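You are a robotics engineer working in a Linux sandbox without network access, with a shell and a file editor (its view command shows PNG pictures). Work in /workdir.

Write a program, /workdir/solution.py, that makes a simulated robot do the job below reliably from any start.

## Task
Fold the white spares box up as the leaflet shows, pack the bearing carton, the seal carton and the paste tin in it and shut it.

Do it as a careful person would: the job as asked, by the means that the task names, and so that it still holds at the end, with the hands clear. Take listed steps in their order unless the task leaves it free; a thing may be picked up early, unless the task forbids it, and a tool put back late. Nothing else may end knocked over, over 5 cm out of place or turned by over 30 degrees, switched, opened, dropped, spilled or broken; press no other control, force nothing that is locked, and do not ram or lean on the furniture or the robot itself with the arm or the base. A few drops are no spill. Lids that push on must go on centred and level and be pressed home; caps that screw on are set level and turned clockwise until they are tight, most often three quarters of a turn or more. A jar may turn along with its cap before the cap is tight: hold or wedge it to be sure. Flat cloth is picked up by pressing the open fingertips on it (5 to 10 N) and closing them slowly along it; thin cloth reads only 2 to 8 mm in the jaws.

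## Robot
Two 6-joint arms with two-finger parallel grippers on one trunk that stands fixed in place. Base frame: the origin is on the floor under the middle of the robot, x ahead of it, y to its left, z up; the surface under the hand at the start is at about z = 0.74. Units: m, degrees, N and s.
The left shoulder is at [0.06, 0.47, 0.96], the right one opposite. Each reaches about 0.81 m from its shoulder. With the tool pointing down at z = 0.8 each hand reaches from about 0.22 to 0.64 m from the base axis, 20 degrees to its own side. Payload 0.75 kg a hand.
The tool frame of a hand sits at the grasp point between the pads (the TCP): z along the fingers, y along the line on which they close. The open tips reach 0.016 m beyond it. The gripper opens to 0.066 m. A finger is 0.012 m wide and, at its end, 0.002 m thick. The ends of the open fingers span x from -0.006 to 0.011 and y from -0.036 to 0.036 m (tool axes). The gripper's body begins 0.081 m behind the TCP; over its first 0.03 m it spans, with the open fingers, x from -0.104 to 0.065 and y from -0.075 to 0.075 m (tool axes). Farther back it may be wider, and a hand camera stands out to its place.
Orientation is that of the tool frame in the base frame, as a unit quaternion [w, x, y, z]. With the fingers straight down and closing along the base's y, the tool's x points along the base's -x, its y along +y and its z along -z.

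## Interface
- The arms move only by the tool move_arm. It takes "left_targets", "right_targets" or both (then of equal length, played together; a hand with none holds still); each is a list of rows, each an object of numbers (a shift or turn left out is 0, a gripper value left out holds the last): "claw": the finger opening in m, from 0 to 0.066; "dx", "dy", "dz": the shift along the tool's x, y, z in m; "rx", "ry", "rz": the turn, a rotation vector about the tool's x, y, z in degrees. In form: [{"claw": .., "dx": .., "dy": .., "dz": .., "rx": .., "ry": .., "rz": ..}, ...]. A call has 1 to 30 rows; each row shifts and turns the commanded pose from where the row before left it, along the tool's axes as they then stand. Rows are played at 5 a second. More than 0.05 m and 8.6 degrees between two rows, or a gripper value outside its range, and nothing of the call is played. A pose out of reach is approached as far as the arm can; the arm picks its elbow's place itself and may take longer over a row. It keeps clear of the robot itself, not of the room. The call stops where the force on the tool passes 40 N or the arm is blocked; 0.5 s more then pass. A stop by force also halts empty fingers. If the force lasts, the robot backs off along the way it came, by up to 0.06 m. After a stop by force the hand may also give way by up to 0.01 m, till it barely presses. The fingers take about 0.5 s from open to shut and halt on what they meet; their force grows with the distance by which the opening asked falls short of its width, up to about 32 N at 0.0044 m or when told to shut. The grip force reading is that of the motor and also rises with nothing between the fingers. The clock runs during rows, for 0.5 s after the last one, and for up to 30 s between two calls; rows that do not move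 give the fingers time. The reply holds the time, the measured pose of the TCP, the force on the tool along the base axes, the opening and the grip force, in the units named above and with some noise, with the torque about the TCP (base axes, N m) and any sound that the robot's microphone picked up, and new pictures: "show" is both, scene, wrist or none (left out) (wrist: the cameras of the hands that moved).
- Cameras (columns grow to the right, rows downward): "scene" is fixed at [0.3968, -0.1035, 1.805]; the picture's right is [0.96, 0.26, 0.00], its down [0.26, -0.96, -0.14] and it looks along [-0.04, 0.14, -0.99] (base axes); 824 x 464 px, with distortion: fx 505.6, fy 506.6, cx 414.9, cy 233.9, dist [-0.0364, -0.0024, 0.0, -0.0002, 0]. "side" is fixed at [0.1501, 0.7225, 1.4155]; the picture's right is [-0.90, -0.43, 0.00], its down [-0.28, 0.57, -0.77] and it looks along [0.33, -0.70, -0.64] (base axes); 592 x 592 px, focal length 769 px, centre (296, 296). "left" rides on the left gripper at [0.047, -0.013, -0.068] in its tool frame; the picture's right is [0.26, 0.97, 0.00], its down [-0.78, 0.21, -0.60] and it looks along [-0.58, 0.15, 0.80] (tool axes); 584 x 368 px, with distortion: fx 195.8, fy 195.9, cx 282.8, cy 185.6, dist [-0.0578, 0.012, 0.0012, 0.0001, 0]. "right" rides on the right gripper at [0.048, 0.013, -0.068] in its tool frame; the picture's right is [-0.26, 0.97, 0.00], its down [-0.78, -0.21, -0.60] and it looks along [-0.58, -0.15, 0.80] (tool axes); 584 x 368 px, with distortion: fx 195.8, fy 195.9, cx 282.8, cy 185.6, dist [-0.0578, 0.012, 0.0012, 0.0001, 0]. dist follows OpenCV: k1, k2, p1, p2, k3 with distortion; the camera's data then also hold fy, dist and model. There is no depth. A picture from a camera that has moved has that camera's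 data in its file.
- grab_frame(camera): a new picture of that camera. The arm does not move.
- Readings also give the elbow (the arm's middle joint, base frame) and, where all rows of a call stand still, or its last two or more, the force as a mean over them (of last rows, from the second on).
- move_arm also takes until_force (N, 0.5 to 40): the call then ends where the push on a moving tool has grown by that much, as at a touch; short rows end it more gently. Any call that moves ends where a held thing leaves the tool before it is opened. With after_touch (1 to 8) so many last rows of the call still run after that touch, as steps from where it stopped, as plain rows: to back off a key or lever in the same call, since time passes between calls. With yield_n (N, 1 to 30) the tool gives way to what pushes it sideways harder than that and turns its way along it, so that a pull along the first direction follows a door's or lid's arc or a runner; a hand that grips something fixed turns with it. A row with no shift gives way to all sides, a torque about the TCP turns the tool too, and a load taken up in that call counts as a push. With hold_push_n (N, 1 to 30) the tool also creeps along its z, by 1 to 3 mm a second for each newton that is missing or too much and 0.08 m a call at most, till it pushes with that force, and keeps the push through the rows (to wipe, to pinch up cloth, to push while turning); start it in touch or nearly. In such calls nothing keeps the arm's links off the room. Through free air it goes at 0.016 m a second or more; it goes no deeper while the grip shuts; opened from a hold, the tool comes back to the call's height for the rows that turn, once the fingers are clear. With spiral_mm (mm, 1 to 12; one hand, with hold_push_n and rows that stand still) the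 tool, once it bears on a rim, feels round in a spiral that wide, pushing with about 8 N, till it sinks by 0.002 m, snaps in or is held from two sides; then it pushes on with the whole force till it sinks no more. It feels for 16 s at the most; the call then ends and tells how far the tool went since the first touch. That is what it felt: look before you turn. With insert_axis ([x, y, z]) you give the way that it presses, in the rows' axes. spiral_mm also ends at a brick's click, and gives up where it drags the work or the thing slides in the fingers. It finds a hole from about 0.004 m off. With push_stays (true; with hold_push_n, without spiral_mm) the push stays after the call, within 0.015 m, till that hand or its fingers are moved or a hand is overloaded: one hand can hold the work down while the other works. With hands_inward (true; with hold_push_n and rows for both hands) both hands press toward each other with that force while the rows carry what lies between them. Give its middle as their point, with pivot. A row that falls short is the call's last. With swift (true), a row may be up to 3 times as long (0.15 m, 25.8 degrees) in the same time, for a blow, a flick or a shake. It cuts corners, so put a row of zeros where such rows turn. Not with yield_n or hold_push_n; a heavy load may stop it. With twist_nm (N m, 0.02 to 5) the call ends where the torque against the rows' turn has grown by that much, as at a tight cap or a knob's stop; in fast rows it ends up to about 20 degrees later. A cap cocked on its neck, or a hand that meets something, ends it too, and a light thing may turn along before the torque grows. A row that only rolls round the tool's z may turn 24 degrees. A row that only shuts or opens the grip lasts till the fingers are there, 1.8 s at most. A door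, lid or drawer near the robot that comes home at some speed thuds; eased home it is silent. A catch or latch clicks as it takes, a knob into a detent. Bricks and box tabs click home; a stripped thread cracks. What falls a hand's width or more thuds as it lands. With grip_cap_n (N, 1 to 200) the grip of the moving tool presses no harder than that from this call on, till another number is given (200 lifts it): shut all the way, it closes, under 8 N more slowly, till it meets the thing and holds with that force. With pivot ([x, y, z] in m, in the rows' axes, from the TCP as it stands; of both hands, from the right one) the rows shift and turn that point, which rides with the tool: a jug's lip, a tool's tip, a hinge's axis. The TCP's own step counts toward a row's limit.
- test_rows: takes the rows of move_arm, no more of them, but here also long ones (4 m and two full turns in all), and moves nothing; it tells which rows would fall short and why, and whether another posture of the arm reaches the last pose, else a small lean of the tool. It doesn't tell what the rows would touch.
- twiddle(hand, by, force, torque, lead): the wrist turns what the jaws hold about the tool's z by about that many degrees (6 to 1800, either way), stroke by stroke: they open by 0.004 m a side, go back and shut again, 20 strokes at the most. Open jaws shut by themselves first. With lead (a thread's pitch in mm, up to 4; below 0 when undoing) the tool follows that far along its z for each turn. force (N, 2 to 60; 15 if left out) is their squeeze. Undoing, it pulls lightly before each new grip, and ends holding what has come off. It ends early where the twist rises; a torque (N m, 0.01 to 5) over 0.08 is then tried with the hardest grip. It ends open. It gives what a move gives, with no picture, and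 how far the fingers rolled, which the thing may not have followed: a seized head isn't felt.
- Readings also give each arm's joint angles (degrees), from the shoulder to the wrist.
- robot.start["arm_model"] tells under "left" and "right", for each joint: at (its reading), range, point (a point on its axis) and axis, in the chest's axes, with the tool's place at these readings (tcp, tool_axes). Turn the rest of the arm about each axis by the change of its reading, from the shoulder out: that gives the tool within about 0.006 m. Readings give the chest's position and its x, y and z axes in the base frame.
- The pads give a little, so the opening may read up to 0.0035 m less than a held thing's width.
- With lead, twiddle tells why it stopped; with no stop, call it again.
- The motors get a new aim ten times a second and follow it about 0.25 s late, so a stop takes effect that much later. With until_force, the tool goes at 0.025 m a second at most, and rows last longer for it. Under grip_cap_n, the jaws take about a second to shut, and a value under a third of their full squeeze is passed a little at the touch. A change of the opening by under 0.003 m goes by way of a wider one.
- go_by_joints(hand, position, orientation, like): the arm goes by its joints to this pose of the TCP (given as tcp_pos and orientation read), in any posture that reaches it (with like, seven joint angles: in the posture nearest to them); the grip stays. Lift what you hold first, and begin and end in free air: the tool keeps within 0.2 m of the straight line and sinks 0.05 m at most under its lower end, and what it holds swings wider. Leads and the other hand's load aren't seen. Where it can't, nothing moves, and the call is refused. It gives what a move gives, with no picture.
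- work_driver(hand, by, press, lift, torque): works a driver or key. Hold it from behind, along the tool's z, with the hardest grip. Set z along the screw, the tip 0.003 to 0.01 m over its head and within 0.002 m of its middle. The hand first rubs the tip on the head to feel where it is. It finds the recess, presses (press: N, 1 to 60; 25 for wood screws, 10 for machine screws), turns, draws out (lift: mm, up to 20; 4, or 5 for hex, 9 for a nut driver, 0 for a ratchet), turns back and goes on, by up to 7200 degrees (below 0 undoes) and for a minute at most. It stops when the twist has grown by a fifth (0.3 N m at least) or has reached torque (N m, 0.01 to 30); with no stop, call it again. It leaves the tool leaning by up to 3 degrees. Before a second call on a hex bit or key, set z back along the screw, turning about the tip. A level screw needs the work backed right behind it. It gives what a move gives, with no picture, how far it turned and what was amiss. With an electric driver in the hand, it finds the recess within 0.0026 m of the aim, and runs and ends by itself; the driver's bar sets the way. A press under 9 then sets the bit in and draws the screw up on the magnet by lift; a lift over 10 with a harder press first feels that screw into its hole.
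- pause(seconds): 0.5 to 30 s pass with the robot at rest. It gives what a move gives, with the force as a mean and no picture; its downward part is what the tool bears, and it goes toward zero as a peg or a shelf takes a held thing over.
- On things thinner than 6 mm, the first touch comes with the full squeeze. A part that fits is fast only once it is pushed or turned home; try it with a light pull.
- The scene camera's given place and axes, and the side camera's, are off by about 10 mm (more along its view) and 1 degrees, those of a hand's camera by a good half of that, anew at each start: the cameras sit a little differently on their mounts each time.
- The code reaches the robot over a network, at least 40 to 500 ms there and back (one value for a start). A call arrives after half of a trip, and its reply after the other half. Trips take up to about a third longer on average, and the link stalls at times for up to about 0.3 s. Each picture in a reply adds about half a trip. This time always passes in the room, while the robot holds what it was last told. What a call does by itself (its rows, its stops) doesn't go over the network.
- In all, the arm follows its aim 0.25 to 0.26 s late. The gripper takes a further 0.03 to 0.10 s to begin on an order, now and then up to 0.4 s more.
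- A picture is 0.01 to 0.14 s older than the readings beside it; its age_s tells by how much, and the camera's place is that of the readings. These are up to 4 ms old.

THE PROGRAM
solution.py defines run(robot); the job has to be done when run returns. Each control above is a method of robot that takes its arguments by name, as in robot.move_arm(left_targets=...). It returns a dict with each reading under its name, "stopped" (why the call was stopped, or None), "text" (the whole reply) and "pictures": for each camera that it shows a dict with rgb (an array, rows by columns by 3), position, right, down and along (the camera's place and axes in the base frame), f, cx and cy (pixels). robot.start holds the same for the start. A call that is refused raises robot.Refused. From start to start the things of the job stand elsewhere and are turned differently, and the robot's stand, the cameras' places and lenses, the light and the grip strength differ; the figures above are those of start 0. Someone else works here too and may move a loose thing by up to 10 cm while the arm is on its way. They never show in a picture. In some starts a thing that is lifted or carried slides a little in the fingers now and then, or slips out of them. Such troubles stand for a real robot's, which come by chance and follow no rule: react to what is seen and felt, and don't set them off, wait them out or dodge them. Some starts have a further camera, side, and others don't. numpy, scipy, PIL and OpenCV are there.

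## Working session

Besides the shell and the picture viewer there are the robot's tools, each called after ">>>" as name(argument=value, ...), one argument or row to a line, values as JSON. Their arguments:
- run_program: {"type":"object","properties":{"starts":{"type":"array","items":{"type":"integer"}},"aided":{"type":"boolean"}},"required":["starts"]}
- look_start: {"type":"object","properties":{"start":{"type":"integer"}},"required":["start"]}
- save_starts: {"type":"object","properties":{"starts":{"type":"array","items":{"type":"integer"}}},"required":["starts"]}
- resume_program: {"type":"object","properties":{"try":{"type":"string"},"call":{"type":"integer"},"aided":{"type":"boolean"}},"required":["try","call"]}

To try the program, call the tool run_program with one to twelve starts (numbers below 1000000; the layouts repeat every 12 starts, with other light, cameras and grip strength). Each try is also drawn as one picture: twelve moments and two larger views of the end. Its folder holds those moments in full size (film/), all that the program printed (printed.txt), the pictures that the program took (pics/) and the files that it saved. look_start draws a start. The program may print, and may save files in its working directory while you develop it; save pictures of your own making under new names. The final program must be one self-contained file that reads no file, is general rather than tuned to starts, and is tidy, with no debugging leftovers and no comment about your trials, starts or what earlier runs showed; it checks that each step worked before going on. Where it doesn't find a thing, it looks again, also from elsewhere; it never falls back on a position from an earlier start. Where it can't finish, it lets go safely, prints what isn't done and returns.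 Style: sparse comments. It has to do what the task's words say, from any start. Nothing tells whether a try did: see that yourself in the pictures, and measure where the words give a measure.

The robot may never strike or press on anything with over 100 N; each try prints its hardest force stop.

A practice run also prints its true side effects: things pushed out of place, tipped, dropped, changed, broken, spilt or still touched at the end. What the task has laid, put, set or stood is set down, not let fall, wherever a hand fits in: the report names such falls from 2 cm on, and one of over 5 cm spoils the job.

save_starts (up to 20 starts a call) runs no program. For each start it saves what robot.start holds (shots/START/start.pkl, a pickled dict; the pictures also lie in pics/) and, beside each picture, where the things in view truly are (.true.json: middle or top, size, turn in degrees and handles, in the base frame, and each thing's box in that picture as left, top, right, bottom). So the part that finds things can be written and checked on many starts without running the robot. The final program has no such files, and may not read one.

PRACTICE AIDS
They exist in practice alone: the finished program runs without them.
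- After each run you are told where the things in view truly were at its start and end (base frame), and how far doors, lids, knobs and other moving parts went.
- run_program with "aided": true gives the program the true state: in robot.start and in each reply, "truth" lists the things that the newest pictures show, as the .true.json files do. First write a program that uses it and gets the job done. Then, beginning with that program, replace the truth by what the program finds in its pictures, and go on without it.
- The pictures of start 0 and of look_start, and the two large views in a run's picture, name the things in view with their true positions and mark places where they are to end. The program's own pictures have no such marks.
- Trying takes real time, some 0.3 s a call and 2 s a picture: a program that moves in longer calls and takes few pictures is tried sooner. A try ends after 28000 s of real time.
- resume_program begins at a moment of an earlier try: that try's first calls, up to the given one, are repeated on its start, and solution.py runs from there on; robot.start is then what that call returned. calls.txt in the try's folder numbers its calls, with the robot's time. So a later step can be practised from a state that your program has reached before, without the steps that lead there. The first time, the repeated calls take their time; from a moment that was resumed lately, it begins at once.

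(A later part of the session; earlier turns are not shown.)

```bash
cd /workdir && cat src/h_pack.py src/j_job.py dev/h.py solution.py
```

```text
# ---------------------------------------------------------------- the spares

BERTHS = {'bearing carton': (37, 22), 'seal carton': (-35, 19), 'paste tin': (0, -36)}


class Packer(Closer):
    def in_box(self, place):
        x, y, _ = carry(inv(on_table(self.place)), np.r_[place[:2], TABLE]) / MM
        return abs(x) < 75 and -70 < y < 65

    def spot(self, item, picture, middle, reach):
        score, place = item.sight(picture, self.table, middle, reach, on_card=False)
        if cv2.pointPolygonTest(np.float32(blank_outline(self.place)[:, :2]), tuple(map(float, middle[:2])), True) > -reach:
            other, there = item.sight(picture, self.table, middle, reach, on_card=True)
            if other > score:
                score, place = other, there
        self.trace('see', None, item.name, score, place)
        if score > .62:
            item.place, item.packed = place, self.in_box(place)
        return score > .62

    def find(self, item):
        """Looks for a spare where it was last seen, then all over the table."""
        def close_look(place, reach):
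            try:
                return self.spot(item, self.view(np.r_[place[:2], TABLE + .02], far=.17 + reach), place, reach)
            except OutOfReach:
                return False

        if item.place is not None and close_look(item.place, .11):
            return
        self.withdraw()
        if self.spot(item, self.scene(), self.place, .6) and close_look(item.place, .05):
            return
        for y in (0, .3, .15, -.2, -.45):
            for x in (-.08, .12):
                if close_look(carry(on_table(self.place), [x, y, 0]), .13) and close_look(item.place, .04):
                    return
        item.place = None
        raise Failed(f'the {item.name} is nowhere to be seen')

    def ways_to_take(self, item, goals, level):
        """The best grasp together with the best of the goals (x, y, yaw, cost)."""
        def grasps(lean):
            for more, roll, play in product(range(0, 360, 20 if item.is_round else 180), (0, 180), (.022, .012)):
                R = aim(np.degrees(item.place[2]) + more, lean, roll)
                tip = np.r_[item.place[:2] + .007 * R[:2, 2], TABLE + CARD * item.packed + .0035 + .005 * heading(lean)[1]]
                yield Plan(.3 * lean - 900 * play, [Step(pose(R, tip), min(WIDE, item.size[1] + play))])

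        found, card = [], self.card()
        walls = [s for s in card if s[0][2, 3] > TABLE + CARD]
        for arm in self.arms:
            plans = []
            for lean in range(0, 41, 8) if arm.ready else ():
                for grasp, (*goal, cost) in product(self.rank(arm, list(grasps(lean)), card, walls)[:4], goals):
                    T = pose(p=level * UP) @ on_table(goal) @ inv(on_table(item.place)) @ grasp.steps[0].pose
                    plans.append(Plan(grasp.cost + cost + abs(wrap(goal[2] - item.place[2])), [Step(T, item.size[1] + .011)],
                                      (grasp.steps[0], np.array(goal))))
            found += self.rank(arm, plans, card, walls)[:1]
        if not found:
            raise OutOfReach(f'no arm can take the {item.name} there')
        plan = min(found, key=lambda p: p.cost)
        return plan.arm, plan.detail[0], plan.steps[0], plan.detail[1]

    def ferry(self, arm, item, end):
        """Carries a spare straight across, no higher than it has to."""
        start, blocks = arm.step, self.room() + self.card()
        foot = carry(inv(start.pose) @ on_table(item.place), np.r_[item.ring(), item.ring(.5)])
        a, b = arm.joints(start.pose), arm.joints(end.pose)
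        n = int(max(norm((end.pose - start.pose)[:3, 3]) / .008, np.abs(b - a).max() / .08)) + 2
        way = [Step(pose(arm.true(a + s * (b - a))[:3, :3], blend(start.pose, end.pose, s)[:3, 3]), 0.) for s in np.linspace(0, 1, n)]

        def gap(step):
            spheres = balls(arm, step.pose, item.size[1])[1]
            return min((distance(spheres, blocks) - RADII).min() + .012, distance(carry(step.pose, foot), blocks).min())

        def lift(step):
            return next((h + .01 for h in np.arange(.08, .01, -.01) if gap(step.raised(h)) < .014), .02)

        lifts = np.array([lift(step) for step in way])
        self.move(arm, [step.raised(lifts[max(0, k - 3):k + 4].max()) for k, step in enumerate(way)], pace=.009)

    def take(self, item, goals, level=0.):
        self.find(item)
        self.wanted = item
        arm, grasp, end, goal = self.ways_to_take(item, goals, level)
        self.trace(item.name, arm, item.place * [1000, 1000, 57.3], goal * [1000, 1000, 57.3], np.degrees(np.arccos(-grasp.pose[2, 2])))
        self.park(self.other(arm))
        self.travel(arm, grasp.raised(.035))
        was = item.place
        if not self.spot(item, self.glance(arm), was, .03) or norm((item.place - was)[:2]) > .008 or (
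                not item.is_round and abs(np.sin(item.place[2] - was[2])) > .15):
            raise Stopped(f'the {item.name} is not where it was')
        grasp = grasp.shifted(np.r_[(item.place - was)[:2], 0])
        self.track(arm, [grasp])
        self.grip(arm, 0., grip_cap_n=200)
        self.trace(item.name, arm)
        if abs(arm.opening - item.size[1] + .001) > .005:
            raise Stopped(f'the {item.name} is not in the fingers')
        self.carrying = True
        try:
            self.ferry(arm, item, end)
            if arm.opening < item.size[1] - .008:
                raise Stopped(f'the {item.name} slipped out')
            self.track(arm, [end.opened(0.).raised(-.001)], pace=.005)
        except Stopped:
            if arm.opening > item.size[1] - .008:
                self.set_down(arm)
            item.place = np.r_[arm.tip[:2, 3], 0]
            raise
        self.trace(item.name, arm)
        self.carrying, self.wanted, item.place = False, None, goal
        self.grip(arm, end.claw)
        self.move(arm, [end.raised(.08)], pace=.008)

    def set_down(self, arm):
        self.carrying = False
        try:
            self.move(arm, [Step(arm.tip, 0.).raised(TABLE + .005 - arm.tip[2, 3])], pace=.005, until_force=15)
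        except Stopped:
            pass

    def pack(self, item):
        B, (x, y) = on_table(self.place), BERTHS[item.name]
        goals = [(*carry(B, np.array([x + dx, y + dy, 0]) * MM)[:2], self.place[2] + np.radians(yaw), np.hypot(dx, dy))
                 for dx, dy, yaw in product((-5, 0, 5), (-5, 0, 5), range(0, 360, 20 if item.is_round else 90))]
        self.take(item, goals, CARD)
        self.find(item)


# ---------------------------------------------------------------- the job

# For each step: where the box lies best for the arms (x, y, yaw) and how far from there will do,
# between the arms or, where the table doesn't reach there, before the right one.
BENCHES = ({'sides': ((.405, -.035, 3), (.035, .05, 16)), 'ears': ((.382, -.025, 3), (.016, .022, 9)),
            'front': ((.405, -.025, 3), (.022, .022, 8)), 'wing+': ((.42, -.035, 2), (.045, .05, 12)),
            'wing-': ((.425, -.03, 8), (.03, .05, 7)), 'lid': ((.415, -.02, 1), (.025, .035, 7))},
           {'sides': ((.38, -.16, -26), (.025, .025, 8)), 'ears': ((.375, -.175, -26), (.016, .016, 6)),
            'front': ((.376, -.16, -29), (.018, .022, 5)), 'wing+': ((.41, -.14, -15), (.045, .05, 14)),
            'wing-': ((.425, -.13, -10), (.03, .04, 7)), 'lid': ((.42, -.125, -11), (.022, .025, 5))})
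FINGER_ROOM = {'sides': list(product((-150, 150), range(-60, 61, 30))), 'ears': [(0, 0)], 'front': [(x, 215) for x in range(-50, 51, 25)],
               'wing+': [(140, -230), (140, -200)], 'wing-': [(-140, -230), (-140, -200)], 'lid': [(0, -345), (0, -375)]}
MUST_BEAR = [(-70, -60), (-70, 40), (70, 60), (0, 145), (-70, -260)]
VIEWS = {'left': [(0, 120, 130, 10, 0, -50), (90, 110, 50, 15, 40, 0), (-70, 110, 60, 20, -50, -90), (-60, -60, 50, 40, 0, -130),
                  (80, -60, 50, 40, 0, 30), (60, 60, 70, 30, -30, 100), (-30, 150, 40, 5, 0, 40)],
         'right': [(0, -150, 130, 10, 0, -50), (90, -260, 50, 15, 40, 0), (-70, -250, 60, 20, -50, -90), (-60, 60, 50, 40, 0, -130),
                   (80, 60, 50, 40, 0, 30), (80, -110, 60, 25, -40, 100), (-60, -110, 40, 5, 0, 40)]}


def flat(points):
    return np.pad(points, ((0, 0), (0, 1))) * MM


class Job(Packer):
    def __init__(self, robot):
        super().__init__(robot)
        self.items, self.wanted, self.angles = spares(), None, {}

    def survey(self):
        for arm in self.arms:
            self.jump(arm, withdrawn(arm.hand))
            arm.at_rest = True
        picture = self.look('scene')
        place, score = find_blank(picture)
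        self.place, share = fit_blank(picture, place, (8, 6, 4, 4))
        B = on_table(self.place)
        self.scene_pose, _ = fit_camera(picture, carry(B, EDGE_POINTS), EDGE_ALONG @ B[:3, :3].T, picture.given,
                                        (6, 4, 2, 2), (.012, .012))
        self.trace('see', None, 'blank %.2f' % share, score, self.place)
        picture.pose = self.scene_pose
        self.take_stock(picture)
        for arm in self.arms:
            if norm(self.place[:2] - shoulder(arm.hand)[:2]) < .72:
                self.calibrate(arm)
        self.anchor()
        self.take_stock(picture)
        for item in self.items:
            if item.place is None:
                self.find(item)
                self.table.forget(item)
        self.benches = min(BENCHES, key=lambda benches: norm(benches['sides'][0][:2] - self.place[:2]))

    def take_stock(self, picture):
        self.table = Tabletop(picture, self.place)
        for item in self.items:
            if self.spot(item, picture, self.place, .6):
                self.table.forget(item)

    def anchor(self):
        """Shifts the frame that the scene camera set so that it agrees with the arms."""
        bases = [arm.errors[9:11] for arm in self.arms if arm.ready]
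        shift = np.mean(bases, 0)
        for xy in bases + [self.place[:2], self.scene_pose[:2, 3]]:
            xy -= shift

    def calibrate(self, arm):
        """Learns from views of the blank where the fingertips and the hand's camera truly are."""
        B, s = on_table(self.place), SIDE[arm.hand]
        lying = np.all([m * EDGE_POINTS[:, 0] < .087 for m, name in zip((-1, 1), SIDES) if self.rest(name) > 2]
                      + [EDGE_POINTS[:, 2] > 0], 0) | (EDGE_POINTS[:, 1] < -.138)
        points, along = carry(B, EDGE_POINTS[lying]), EDGE_ALONG[lying] @ B[:3, :3].T
        card = [(T, half + .02) for T, half in self.card()]
        views, finger_views = [], []
        for x, y, z, lean, skew, roll in VIEWS[arm.hand]:
            plans = []
            for more, inward, up in product(range(lean, 51, 5), (1, .6, .2), (0, 25, 50)):
                p = carry(B, np.array([x * inward, y, z + up]) * MM)
                step = Step(pose(aim(bearing(arm, p) + s * skew, more, s * (roll + skew)), p), WIDE)
                plans.append(Plan(more - 30 * inward + up, [step]))
            for plan in self.rank(arm, plans, card, card)[:1]:
                self.travel(arm, plan.steps[0])
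                self.move(arm, plan.steps * 2)
                picture = self.look(arm.hand)
                if arm.mount is None:
                    arm.mount = inv(forward(arm.hand, arm.q) @ TIP) @ picture.given
                learn(arm, picture, points, along, views, finger_views)
        self.trace('cal', None, '%s %d' % (arm.hand[0], len(views)), len(finger_views))
        if len(views) < 4:
            raise Failed(f'the {arm.hand} hand cannot see the blank well enough')
        arm.ready = True
        self.park(arm)

    def rim(self):
        frames = folded((0, 0, 0), self.angles)
        outlines = [carry(frames[name], flat(outline)) for name, (*_, outline) in PANELS.items()]
        return np.concatenate([np.linspace(o, np.roll(o, 1, 0), 4, endpoint=False).reshape(-1, 3) for o in outlines]) * [1, 1, 0]

    def in_the_way(self, points):
        """For each spare, whether it is too near to any of the points (second last axis)."""
        return np.array([distance(points + .005 * UP, [item.block()]).min(-1) < .014 if item.place is not None and not item.packed
                         else np.zeros(points.shape[:-2], bool) for item in self.items])

    def best_place(self, bench):
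        """Near the bench, with the box well on the table and clear of all that stands there."""
        (x, y, yaw), slack = self.benches[bench]
        offsets = np.array(list(product(np.arange(-.06, .061, .01), np.arange(-.06, .061, .01), range(-15, 16, 3))))
        places = (offsets + [x, y, yaw]) * [1, 1, np.pi / 180]
        frames = np.array([on_table(p) for p in places])

        def spread(points):
            return points @ np.swapaxes(frames[:, :3, :3], 1, 2) + frames[:, None, :3, 3]

        around = spread(np.r_[self.rim(), flat(FINGER_ROOM[bench])])
        cost = (((offsets / slack) ** 2).sum(1) + .4 * self.in_the_way(around).sum(0)
                + (np.maximum(0, .012 - self.table.inside(spread(flat(MUST_BEAR))).min(1)) / .008) ** 2
                + (np.maximum(0, .012 - self.table.clear(around).min(1)) / .005) ** 2)
        return places[np.argmin(cost)]

    def clear_away(self, item, way):
        used = np.any([covered(cells(blank_outline(p))) for p in way], 0)
        for bench, (place, _) in self.benches.items():
            place = np.array(place) * [1, 1, np.pi / 180]
            used |= covered(cells(blank_outline(place)))
            for u, v in np.int32(cells(carry(on_table(place), flat(FINGER_ROOM[bench])))):
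                used[v, u] = True
        spots = np.array([(x, y, TABLE + .01) for x, y in product(XS[::4], YS[::4]) if x > .25])
        others = [i.block() for i in self.items if i is not item and i.place is not None]
        room = np.min([read_map(away_from(used), spots) - .045, self.table.inside(spots) - .04,
                       self.table.clear(spots) - .04, distance(spots, others + self.table.boards) - .045], 0)
        reach = np.min([norm(spots[:, :2] - shoulder(arm.hand)[:2], axis=1) for arm in self.arms if arm.ready], 0)
        cost = 30 * norm(spots[:, :2] - item.place[:2], axis=1) + 600 * np.maximum(0, .025 - room) + 200 * np.maximum(0, reach - .56)
        goals = [(*spots[k, :2], item.place[2] + yaw, cost[k]) for k in np.argsort(np.where(room > 0, cost, np.inf))[:60] if room[k] > 0
                 for yaw in np.radians(range(0, 360, 30))]
        self.take(item, goals)
        self.find(item)

    def achieve(self, what, done, act, parts=(), bench=None, tries=4):
        """Acts and looks, again and again, till a step is done."""
        why, slack = '', 1.
        for _ in range(tries):
            if done():
                return
            if bench:
                self.bring(bench, slack)
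            try:
                act()
            except (Stopped, OutOfReach) as trouble:
                why = f' ({trouble})'
                self.trace('see', None, 'TROUBLE ' + what + why, 0)
                self.back_off()
                if isinstance(trouble, OutOfReach):
                    slack /= 2.5
            self.locate(*parts)
        if not done():
            raise Failed(what + why)

    def bring(self, bench, slack=1.):
        place, within = self.best_place(bench), np.maximum(slack * np.array(self.benches[bench][1]), [.012, .012, 3])

        def there():
            return norm((self.place - place) * [1, 1, 180 / np.pi] / within, np.inf) < 1

        way = np.linspace(self.place, self.place if there() else place, 16)
        points = np.concatenate([carry(on_table(p), self.rim()) for p in way[2:]] + [carry(on_table(way[-1]), flat(FINGER_ROOM[bench]))])
        for k, item in enumerate(self.items):
            self.achieve(f'the {item.name} is in the way', lambda: not self.in_the_way(points)[k], lambda: self.clear_away(item, way))
        if not there():
            name = max(SIDES, key=self.rest) if max(map(self.rest, SIDES)) > 8 else SIDES[int(self.place[0] < .38)]
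            self.achieve('no side is up', lambda: self.rest(name) > 52, lambda: self.pinch(name), [name], tries=8)
            self.achieve('the box is not within reach', there, lambda: self.slide(place))

    def fold_sides(self):
        self.bring('sides')
        if not all(arm.ready for arm in self.arms):
            for arm in self.arms:
                self.calibrate(arm)
        for name in SIDES[::-1]:
            goals = iter((162, 165, 168, 168))
            self.achieve('a side is flat', lambda: self.rest(name) > 11, lambda: self.pinch(name), [name], 'sides', 6)
            self.achieve('a side is not up', lambda: self.rest(name) > 82, lambda: self.stroke(name, next(goals)), family(name), 'sides')

    def fold_ears(self):
        for name in ('front ear+', 'front ear-', 'back ear+', 'back ear-'):
            self.achieve('an ear is not in', lambda: self.rest(name) > (80 if 'front' in name else 87), lambda: self.fold_ear(name),
                         [name], 'ears', 6)

    def fold_front(self):
        self.achieve('the inner wall is flat', lambda: self.rest('inner') > 3.5, lambda: self.pinch('inner'), ['inner'], 'ears', 5)
        self.achieve('the front wall is not locked', lambda: self.rest('front') > 84 and (self.clicks > 1 or self.rest('inner') > 174),
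                     self.roll_front, family('front'), 'front')

    def fold_lid(self):
        for name in ('wing+', 'wing-'):
            self.achieve('a lid wing is not up', lambda: self.rest(name) > 91, lambda: self.pinch(name), [name], name, 12)
        self.achieve('the lid flap is not up', lambda: self.rest('tuck') > 55, lambda: self.pinch('tuck', 124), ['tuck'], 'lid', 8)

    def pack_all(self):
        for item in self.items[::-1]:
            self.achieve(f'the {item.name} is not packed', lambda: item.packed, lambda: self.pack(item), bench='lid', tries=6)

    def close(self):
        parts = ['back', 'lid']
        self.achieve('the lid is flat', lambda: self.rest('back') + self.rest('lid') > 10, self.lift_lid, parts, 'lid')
        self.achieve('the back wall is flat', lambda: self.rest('back') > 22, self.raise_back, parts, 'lid')
        self.achieve('the lid is not shut', lambda: self.rest('back') > 84 and self.rest('back') + self.rest('lid') > 176,
                     self.shut, parts, 'lid')
"""dev harness: loads src, counts calls, checkpoints, records pictures with truth"""
import glob,pickle,os,time,sys,traceback
os.environ.setdefault('OMP_NUM_THREADS','1');os.environ.setdefault('OPENBLAS_NUM_THREADS','1')
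for _f in sorted(glob.glob(os.environ.get('SRC','/workdir/src')+'/*.py')): exec(compile(open(_f).read(),_f,'exec'))
cv2.setNumThreads(1)
np.set_printoptions(precision=1,suppress=True,linewidth=170)
LIVE=os.path.basename(os.path.dirname(os.getcwd()))=='runs'
if LIVE: OUT=sys.stdout;sys.stdout=open('log.txt','w',buffering=1)
OPT=dict(cheat=True,full=False,until=9)
class Spy:
    def __init__(s,r): s.r=r;s.start=r.start;s.Refused=r.Refused;s.n=0;s.truth={};s.t=0;s.fresh=set();s.bad=0;s.keep=False
    def __getattr__(s,k):
        f=getattr(s.r,k)
        def g(**a):
            s.n+=1;r=f(**a);s.t=r.get('t',s.t)
            if r.get('truth') and not s.keep: s.fresh=set()
            for t in r.get('truth') or []:
                n=t['name'].replace('white spares box','box').replace('box ','');s.truth[n]=t;s.fresh.add(n)
            for l in r['text'].split('\n'):
                if not l.startswith(('t:','left_','right_','chest','taken','stops so')) and 'allow a turn' not in l: print('\n   [%d] %s'%(s.n,l[:160].replace('; the commanded pose is now the measured one','')))
            s.bad+='out of reach' in r['text']
            assert s.bad<12
            return r
        return g
NAMES={'right side':'side-','left side':'side+','right front ear':'front ear-','left front ear':'front ear+','right back ear':'back ear-','left back ear':'back ear+','front wall':'front','wall top':'top','inner wall':'inner','back wall':'back','lid':'lid','right lid wing':'wing-','left lid wing':'wing+','lid flap':'tuck'}
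SHORT=dict(zip(NAMES.values(),'Sn Sf Efn Eff Ebn Ebf F T I B L Wn Wf K'.split()))
def raw_place(job):
    T=job.robot.truth;b=T['box'];x0=np.r_[b['centre'][:2],np.radians(b['yaw']%360-180)]
    ks=[k for k in('right side','left side','front wall','back wall') if k in job.robot.fresh]
    P=[crease(NAMES[k])[:3,3] for k in ks];Q=[T[k]['pivot'] for k in ks]
    if 'box' in job.robot.fresh or len(ks)<2: P.append([0,0,0]);Q.append(b['centre'])
    P,Q=np.array(P),np.array(Q)
    return least_squares(lambda x:np.r_[(carry(on_table(x),P)-Q)[:,:2].ravel(),(x[2]-x0[2])*.06],x0).x
def true_state(job):
    if 'box' not in job.robot.truth or 'off' not in job.__dict__: return None,None
    B=job.off@on_table(raw_place(job))
    return np.r_[B[:2,3],np.arctan2(B[1,0],B[0,0])],{v:job.robot.truth[k]['now'] for k,v in NAMES.items() if k in job.robot.truth}
def angles_text(A,was={},by=1.5): return ' '.join('%s%.0f'%(v,A[k]) for k,v in SHORT.items() if k in A and abs(A[k]-was.get(k,0))>by)
def ints(m): return ','.join('%d'%v for v in np.round(np.ravel(np.array(m,float))))
def _trace(j,name,arm,*more,full=False):
    if arm is None:
        text,score,*place=more;s=''
        if place:
            s=ints(place[0]*[1e3,1e3,57.3]);t=j.robot.truth.get(text)
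            if t and 'off' in j.__dict__: s+=' err '+ints(np.r_[(place[0][:2]-carry(j.off,t['centre'])[:2])*1e3,0 if 'tin' in text else (np.degrees(place[0][2])-t['yaw']+90)%180-90])
        print(('\n%d '%j.robot.n if name!='cal' else '')+'%s %.2f %s;'%(text,score,s),end=' ');return
    if more: print('\n%d'%j.robot.n,name,arm.hand[0].upper(),*[ints(m) for m in more],end=': ');j.seen=dict(j.angles);return
    e=on_table(j.place)[:3,:3].T@(arm.tip-arm.step.pose)[:3,3]*1e3
    if full and OPT['full']: j.look('side' if 'side' in j.cameras else 'scene')
    place,A=true_state(j);s=''
    if A is not None:
        if full: s=angles_text(A,j.seen,2)+(' b'+ints((place-j.place)*[1e3,1e3,57.3]) if norm((place-j.place)*[1,1,.1])>.004 else '');j.seen=A
        elif name in A: s='%.0f'%(A[name]+(A.get('top',0) if name=='inner' else 0))
    print('%s o%.0f e%s F%.0f |'%(s,arm.opening*1e3,ints(e),norm(arm.force)),end=' ')
Job.trace=_trace
_pinit=Picture.__init__
def pinit(s,data): _pinit(s,data);s.data={k:v for k,v in data.items() if k!='rgb'}
Picture.__init__=pinit
def pack_picture(p): return dict(p.data,png=cv2.imencode('.png',p.rgb,[cv2.IMWRITE_PNG_COMPRESSION,1])[1],pose=p.pose,hand=p.__dict__.get('hand'),balls=p.__dict__.get('balls'))
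def unpack_picture(d):
    p=Picture(dict(d,rgb=cv2.imdecode(d['png'],1)));p.pose=d['pose'];p.hand=d['hand'];p.balls=d.get('balls');return p
def record(j,kind,pictures,parts):
    place,A=true_state(j)
    if LIVE:
        os.makedirs('rec',exist_ok=True)
        pickle.dump(dict(kind=kind,pictures=[pack_picture(p) for p in pictures],parts=parts,place=j.place,angles=dict(j.angles),true_place=place,true_angles=A,
            tilt=j.robot.truth.get('box',{}).get('tilt'),items=j.items,phase=j.phase),open('rec/%04d_%s.pk'%(j.robot.n,kind),'wb'))
    return place,A
_measure,_stayed,_locate,_anchor=Job.measure,Job.stayed,Job.locate,Job.anchor
def measure(j,pictures,parts):
    place,A=record(j,'loc',pictures,parts);p0,A0=j.place,dict(j.angles);t0=time.process_time()
    if OPT['cheat']: j.place,j.angles=place,A
    else: _measure(j,pictures,parts)
    print('=>',ints(j.place*[1e3,1e3,57.3]),angles_text(j.angles,A0),end=' ')
    if place is not None and not OPT['cheat']:
        d=(j.place-place)*[1e3,1e3,57.3];t=angles_text(A,j.angles,2.5)
        if np.abs(d).max()>2 or t: print('  !!TRUE',ints(d),t,end=' ')
    if j.robot.truth.get('box',{}).get('tilt'): print('TILT',j.robot.truth['box']['tilt'],end=' ')
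def stayed(j,picture):
    place,A=record(j,'peek',[picture],())
    true=place is None or norm((place-j.place)*[1,1,.15])<.005
    if OPT['cheat']: return true
    r=_stayed(j,picture)
    if r!=true and place is not None: print('!!PEEK',r,ints((place-j.place)*[1e3,1e3,57.3]),end=' ')
    return r
def locate(j,*a,**k): j.robot.fresh=set();j.robot.keep=True;_locate(j,*a,**k);j.robot.keep=False;save(j)
def anchor(j):
    _anchor(j)
    if 'box' in j.robot.truth: j.look('scene');j.off=on_table(j.place)@inv(on_table(raw_place(j)))
Job.measure,Job.stayed,Job.locate,Job.anchor=measure,stayed,locate,anchor
def key(r): return '%.2f_%s'%(r['t'],'_'.join('%.4f'%v for v in list(r['left_tcp_pos'])+list(r['right_tcp_pos'])))
def save(j):
    if not LIVE: return
    os.makedirs('ck',exist_ok=True);f=os.path.abspath('ck/%04d.ck'%j.robot.n)
    pickle.dump(({k:v for k,v in j.__dict__.items() if k not in('robot','reply')},j.robot.n,j.robot.truth),open(f,'wb'))
    print(key(j.reply),f,file=open('/workdir/dev/index.txt','a'));print('(ck %d)'%j.robot.n,end=' ')
PHASES='survey fold_sides fold_ears fold_front fold_lid pack_all close'.split()
def begin(robot):
    j=Job(Spy(robot));j.phase=0;j.cameras=list(robot.start.get('pictures') or [])
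    if robot.start['t']>1:
        f=dict(l.split() for l in open('/workdir/dev/index.txt'))[key(robot.start)]
        d,j.robot.n,j.robot.truth=pickle.load(open(f,'rb'));j.__dict__.update(d);j.note(robot.start);print('resumed',f)
        j.robot.fresh=set(j.robot.truth)
    return j
def main(robot,**opt):
    OPT.update(opt);j=begin(robot);t0=time.time()
    try:
        for j.phase in range(j.phase,min(len(PHASES),OPT['until']+1)):
            print('\n## %s t=%d'%(PHASES[j.phase],j.robot.t),end=' ');getattr(j,PHASES[j.phase])()
            if j.phase==0: j.phase=1;j.look('scene');save(j)
        end='DONE'
    except (Failed,robot.Refused) as e: end='FAILED %s: %s'%(PHASES[j.phase],e);j.leave()
    except Exception as e: traceback.print_exc(file=sys.stdout);end='CRASH %r'%e
    A=true_state(j)[1]
    end+=' n=%d t=%d real=%d cpu=%d %s'%(j.robot.n,j.robot.t,time.time()-t0,time.process_time(),angles_text(A or j.angles))
    print('\n'+end)
    if LIVE: print(end,file=OUT)
    return j
def load_job(path):
    f=sorted(glob.glob('/workdir/runs/%s*/ck/*%s.ck'%tuple((path+'/').split('/')[:2])))[-1]
    j=Job.__new__(Job);d,n,tr=pickle.load(open(f,'rb'));j.__dict__.update(d);j.tr=tr;return j
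import sys; sys.path.insert(0,'/workdir/dev')
import h
def run(robot): h.main(robot,cheat=True,full=True)
```

```bash
cd /workdir && cat dev/l dev/m; cat runs/045_start12/log.txt
```

```text
#!/bin/bash
# l [n] : last n logs ; l -r 043 : that run
if [ "$1" = -r ]; then ds=$(ls -d /workdir/runs/$2*); else ds=$(ls -d /workdir/runs/* | sort | tail -${1:-1}); fi
for d in $ds; do echo "== $d"; grep . $d/log.txt; done; date
#!/bin/bash
# short form
/workdir/dev/l "$@" | sed -E 's/: [^=]*\| =>/ =>/; s/ +/ /g' | cut -c1-${W:-170}

## survey t=0 
3 blank 0.84 0.62 391,-15,-1; 
3 bearing carton 0.75 440,287,332; 
3 seal carton 0.90 585,354,209; 
3 paste tin 0.87 361,249,0; l 7 7.00 ; r 6 6.00 ; 
69 bearing carton 0.75 416,276,332 err -1,-2,-2; 
69 seal carton 0.90 561,343,209 err -3,-1,0; 
69 paste tin 0.87 337,238,0 err -1,-2,0; (ck 70) 
## fold_sides t=105 
70 side+ R -60,0,-1 8 33,55,42: 0 o58 e1,-1,0 F22 | 10 o58 e0,-1,0 F25 | 20 o57 e-1,-2,1 F25 | 6 o49 e-4,-2,-1 F24 | 6 o49 e-3,-1,0 F23 | => 365,-27,-2 Sf6 (ck 90) 
90 side+ R -60,0,-1 13 47,53,68: 6 o61 e3,1,0 F31 | 20 o60 e0,0,0 F24 | 35 o59 e0,0,1 F21 | 50 o56 e0,0,2 F21 | 61 o51 e3,1,2 F21 | => 361,-27,-2 Sf28 (ck 110) 
110 side+ R -60,0,-1 20 47,15,131: 26 o61 e2,-1,0 F24 | 47 o56 e-1,-2,0 F22 | 59 o55 e0,-2,1 F24 | 82 o47 e0,-1,2 F21 | 107 o34 e-2,0,1 F23 | 132 o11 e1,1,1 F25 | => 354,-29,-2 Sf70 (ck 129) 
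129 slide R -60,30,1 405,-35,3:  o2 e1,-1,-1 F19 | => 409,-38,3  (ck 146) 
146 side+ R -60,0,1 0 -40,60,22,-30,0: 70 o66 e1,0,0 F19 | 87 o62 e-1,0,0 F19 | 105 o52 e-3,0,-1 F19 | 124 o41 e-6,-1,-3 F19 | 135 o30 e-6,0,-1 F15 | 140 o19 e-4,-1,4 F19 | 149 o19 e-3,-1,8 F27 | 161 o19 e-8,-1,1 F24 | => 405,-37,2 Eff-37 Ebf-37 (ck 176) 
176 side- R 30,0,1 8 33,55,42: 0 o57 e-3,-1,1 F23 | 10 o57 e-2,-1,0 F27 | 20 o56 e0,0,0 F28 | 29 o55 e1,1,0 F32 | 10 o45 e3,2,-2 F18 | => 410,-37,1  (ck 196) 
196 side- R 60,-10,1 13 47,52,73: 10 o61 e-3,1,1 F23 | 25 o60 e-1,0,1 F26 | 40 o58 e1,1,0 F30 | 55 o56 e2,2,1 F30 | 70 o53 e3,4,1 F31 | => 423,-36,2 Sn32 (ck 214) 
214 side- L -60,0,1 0 0,-60,22,60,-45: 32 o66 e-2,-1,-1 F15 | 55 o66 e-1,-1,0 F8 | 77 o66 e1,-3,1 F19 | 101 o55 e3,-2,-1 F18 | 126 o39 e5,0,-2 F16 | 141 o24 e5,1,1 F20 | 154 o17 e3,0,6 F35 | => 423,-38,1 Sn82 Efn-35 Ebn-35 (ck 243) 
243 side- L -60,0,1 0 0,-60,22,60,-135: 82 o66 e-1,1,0 F16 | 99 o55 e2,1,-1 F17 | 113 o45 e2,2,-2 F15 | 131 o35 e5,3,-3 F15 | 146 o26 e6,3,-3 F15 | 158 o17 e6,3,-4 F18 | 161 o17 e3,3,3 F34 | => 423,-38,1 Sn88 Efn-39 Ebn-39 (ck 272) 
## fold_ears t=485 
272 slide R 0,0,1 382,-25,3:  o2 e0,1,-1 F12 | => 381,-20,3  (ck 287) 
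287 front ear+ L -50,4,-1 169 -40,-110,8,-60,0: 31 o2 e-2,-1,-4 F18 | 98 o2 e-3,1,-3 F12 | 165 o2 e-7,-1,-2 F28 | => 380,-20,3 Eff89 (ck 312) 
312 front ear- R 50,8,-1 169 50,165,22,-90,-135: 30 o2 e0,1,0 F8 | 100 o2 e4,-1,0 F22 | 166 o2 e1,-1,0 F12 | => 378,-19,3 Sn85 Efn90 (ck 336) 
336 back ear+ R 0,0,1 169 0,110,8,-60,90: 31 o2 e-1,0,-4 F17 | 99 o2 e-2,0,-3 F10 | 163 o2 e-5,0,-4 F26 | => 378,-18,3 Ebf90 (ck 363) 
363 back ear- R 0,0,-1 81 0,110,8,0,0: 1 o2 e1,0,0 F9 | 41 o2 e1,0,-1 F9 | 81 o2 e1,0,-1 F10 | => 377,-18,3 Sn88 Ebn42 (ck 388) 
388 back ear- R 0,0,1 169 40,110,8,-30,-90: 83 o2 e0,0,-2 F9 | 126 o2 e0,-1,-2 F12 | 165 o2 e4,-1,-2 F15 | => 377,-18,3 Ebn90 (ck 413) 
## fold_front t=789 
413 inner L 0,0,1 8 33,56,42: 1 o58 e-1,3,1 F26 | 10 o58 e0,0,0 F27 | 20 o57 e1,-2,0 F30 | 30 o56 e2,-3,0 F28 | 38 o53 e3,-3,0 F29 | => 379,-25,3 I6 (ck 433) 
433 slide L 0,0,-1 405,-25,3:  o2 e0,0,-2 F6 | => 405,-25,3  (ck 449) 
449 front L -35,0,1 15,-30,46,30,0 -70,35,0,-90: F9 T12 I46 o0 e6,2,6 F4 | F79 T-0 I22 b3,-2,-2 o0 e2,-1,1 F13 | F90 T14 I50 b3,-2,-2 o44 e0,-2,2 F13 | T21 I133 b3,-2,-2 o30 e-3,-4,0 F16 | T53 I124 b3,-2,-2 o10 e-3,-5,-3 F4 | 
   [470] stopped in row 2 (left hand): the held thing left the tool

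471 top R 73: Sf89 F90 T60 I120 b3,-2,-1 o9 e-4,-4,-4 F1 |  b3,-2,-1 o0 e0,-3,3 F4 |  b3,-2,-1 o0 e1,-4,1 F15 |  b3,-2,-1 o0 e1,-4,0 F16 | T76 I104 b3,-2,-1 o0 e1,-5,-1 F18 | 
   [488] heard: click, click
T80 I101 b3,-2,-1 o0 e1,-5,-2 F24 |  b3,-2,-1 o8 e-3,-4,-4 F1 | => 408,-27,1 Sf89 T78 I101 (ck 504) 
## fold_lid t=933 
504 wing+ R 10,-10,-1 8 33,47,43: 1 o50 e3,0,0 F24 | 11 o50 e1,0,0 F24 | 21 o49 e0,0,1 F20 | 31 o47 e1,0,1 F24 | 38 o42 e1,-1,0 F22 | => 401,-26,0 Wf14 (ck 524) 
524 wing+ R 10,-10,-1 23 47,42,93: 14 o62 e3,0,1 F22 | 32 o60 e1,-1,1 F24 | 52 o56 e1,0,1 F23 | 70 o50 e1,0,2 F22 | 87 o44 e3,1,3 F27 | => 395,-25,-1  (ck 542) 
542 wing+ R 10,-10,-1 29 47,22,131: 43 o60 e1,0,0 F25 | 65 o53 e-1,0,0 F21 | 85 o45 e-1,0,0 F19 | 108 o34 e-1,1,0 F19 | 124 o26 e-1,1,-1 F23 | 137 o17 e0,1,0 F24 | => 391,-24,-1 Wf70 (ck 561) 
561 wing+ R 10,-10,-1 44 40,7,172: 78 o55 e-2,1,0 F28 | 86 o55 e-2,1,0 F23 | 98 o51 e-3,1,0 F23 | 109 o46 e-3,1,0 F23 | 118 o43 e-2,1,0 F23 | 172 o5 e3,2,2 F24 | => 387,-25,-2 Wf94 (ck 580) 
580 slide R 0,0,1 425,-30,8:  o2 e1,-1,-1 F9 | => 426,-31,8  (ck 595) 
595 wing- R -10,0,-1 8 33,47,43: 1 o48 e-1,-1,1 F22 | 10 o48 e2,0,0 F28 | 20 o47 e3,0,0 F30 | 30 o46 e4,0,0 F30 | 39 o45 e5,1,0 F30 | => 432,-30,7 Wn15 (ck 616) 
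616 wing- R 15,0,1 23 47,42,94: 14 o58 e-1,-1,1 F28 | 30 o56 e0,-1,0 F26 | 48 o53 e3,0,0 F30 | 65 o49 e4,1,1 F32 | 84 o43 e5,1,2 F31 | => 436,-29,7 Wn31 (ck 634) 
634 wing- R -10,0,1 28 40,24,124: 32 o56 e-1,0,1 F29 | 47 o53 e0,0,0 F23 | 71 o44 e2,0,-1 F27 | 96 o33 e5,1,-1 F30 | 107 o30 e6,1,-1 F28 | 121 o19 e6,2,-1 F32 | => 445,-27,7 Wn62 (ck 653) 
653 wing- R -10,0,1 41 26,9,172: 69 o56 e2,-2,0 F22 | 85 o48 e2,-2,0 F26 | 90 o48 e2,-2,-1 F29 | 94 o47 e3,-1,-1 F28 | 101 o45 e6,0,-1 F24 | 165 o13 e3,1,1 F35 | => 453,-25,8  (ck 672) 
672 wing- R -10,0,1 44 26,9,172: 88 o51 e1,0,0 F22 | 88 o51 e1,0,-1 F24 | 88 o50 e1,0,-1 F29 | 92 o50 e2,0,-1 F29 | 100 o47 e4,1,-1 F25 | 170 o10 e3,1,1 F33 | => 459,-23,7 Wn95 (ck 691) 
691 slide R 0,0,1 415,-20,1:  o2 e1,0,-1 F15 | => 416,-20,1  (ck 706) 
706 tuck R 0,0,-1 20 33,55,54: 1 o57 e1,-5,1 F25 | 13 o56 e1,-4,0 F24 | 25 o55 e1,-3,0 F26 | 37 o54 e2,-1,0 F30 | 48 o51 e3,0,0 F27 | => 417,-14,1 K19 (ck 726) 
726 tuck R 0,0,-1 23 47,38,102: 18 o58 e0,-5,1 F23 | 34 o55 e1,-3,0 F27 | 49 o53 e2,-2,1 F29 | 68 o49 e4,0,2 F33 | 94 o40 e4,3,2 F27 | => 419,-9,1  (ck 744) 
744 tuck R 0,0,-1 33 47,30,124: 55 o57 e0,1,0 F19 | 78 o48 e0,1,0 F26 | 98 o40 e1,2,0 F30 | 108 o37 e3,3,0 F31 | 123 o30 e3,5,-1 F28 | => 419,-7,1 K64 (ck 762) 
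## pack_all t=1424 
765 paste tin 0.83 335,239,0 err -3,-1,0; 
765 paste tin L 335,239,0 420,-43,281 24: 
769 paste tin 0.85 338,238,0 err 0,-2,0;  o42 e0,3,-1 F6 |  o42 e1,0,0 F10 | 
783 paste tin 0.87 420,-42,0 err -1,0,0; => 420,-7,1  (ck 789) 
792 seal carton 0.89 561,344,210 err -3,0,1; 
792 seal carton L 561,344,210 384,7,181 8: 
796 seal carton 0.73 561,342,207 err -3,-2,-2;  o44 e1,-2,0 F9 |  o44 e2,-2,5 F22 | 
811 seal carton 0.78 388,5,182 err 1,-1,0; => 420,-8,0  (ck 817) 
820 bearing carton 0.80 415,277,333 err -2,-1,0; 
820 bearing carton L 415,277,333 457,15,180 24: 
824 bearing carton 0.73 416,276,332 err -1,-2,-2;  o33 e1,-1,0 F13 |  o33 e2,-3,4 F14 | 
841 bearing carton 0.56 459,12,179 err -2,-1,-2; 
846 bearing carton 0.00 0,0,0 err -461,-13,0; 
849 bearing carton 0.62 463,13,183 err 3,0,3; 
852 bearing carton 0.83 460,11,179 err 0,-2,-2; 
855 bearing carton 0.79 462,13,182 err 2,0,2; => 421,-9,0  (ck 861) 
## close t=1583 
861 lid R 1,46,1: B3 L62 o2 e2,-5,1 F18 | => 421,-5,1 L21 Wf91 (ck 888) 
888 lid R 0,0,1: L28 o0 e0,0,-1 F8 | B7 L48 o0 e1,0,1 F6 | B-1 L74 b0,5,0 o0 e5,1,7 F16 | B46 L36 b2,8,1 o0 e7,-4,4 F16 | B82 b2,8,1 o0 e7,2,11 F13 | => 424,2,1 T73 I106 (ck 923) 
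923 lid R -1 0,0,1: B90 b3,3,0 o62 e-2,3,-2 F12 | L46 o62 e-2,3,1 F10 | L68 o62 e0,-1,1 F7 | K73 o0 e2,2,0 F12 | L71 K103 o0 e1,-3,1 F11 | L77 K122 b-1,9,0 o62 e1,3,1 F10 | B90 b0,9,0 o62 e2,2,6 F25 | L92 K88 b-5,9,0 o0 e1,0,0 F11 |  b-5,9,0 o62 e-2,2,-3 F22 | => 418,10,1  (ck 983) 
DONE n=983 t=1796 real=1454 cpu=68 Sn90 Sf90 Efn90 Eff90 Ebn90 Ebf90 F90 T72 I107 B90 L92 Wn95 Wf91 K88
```

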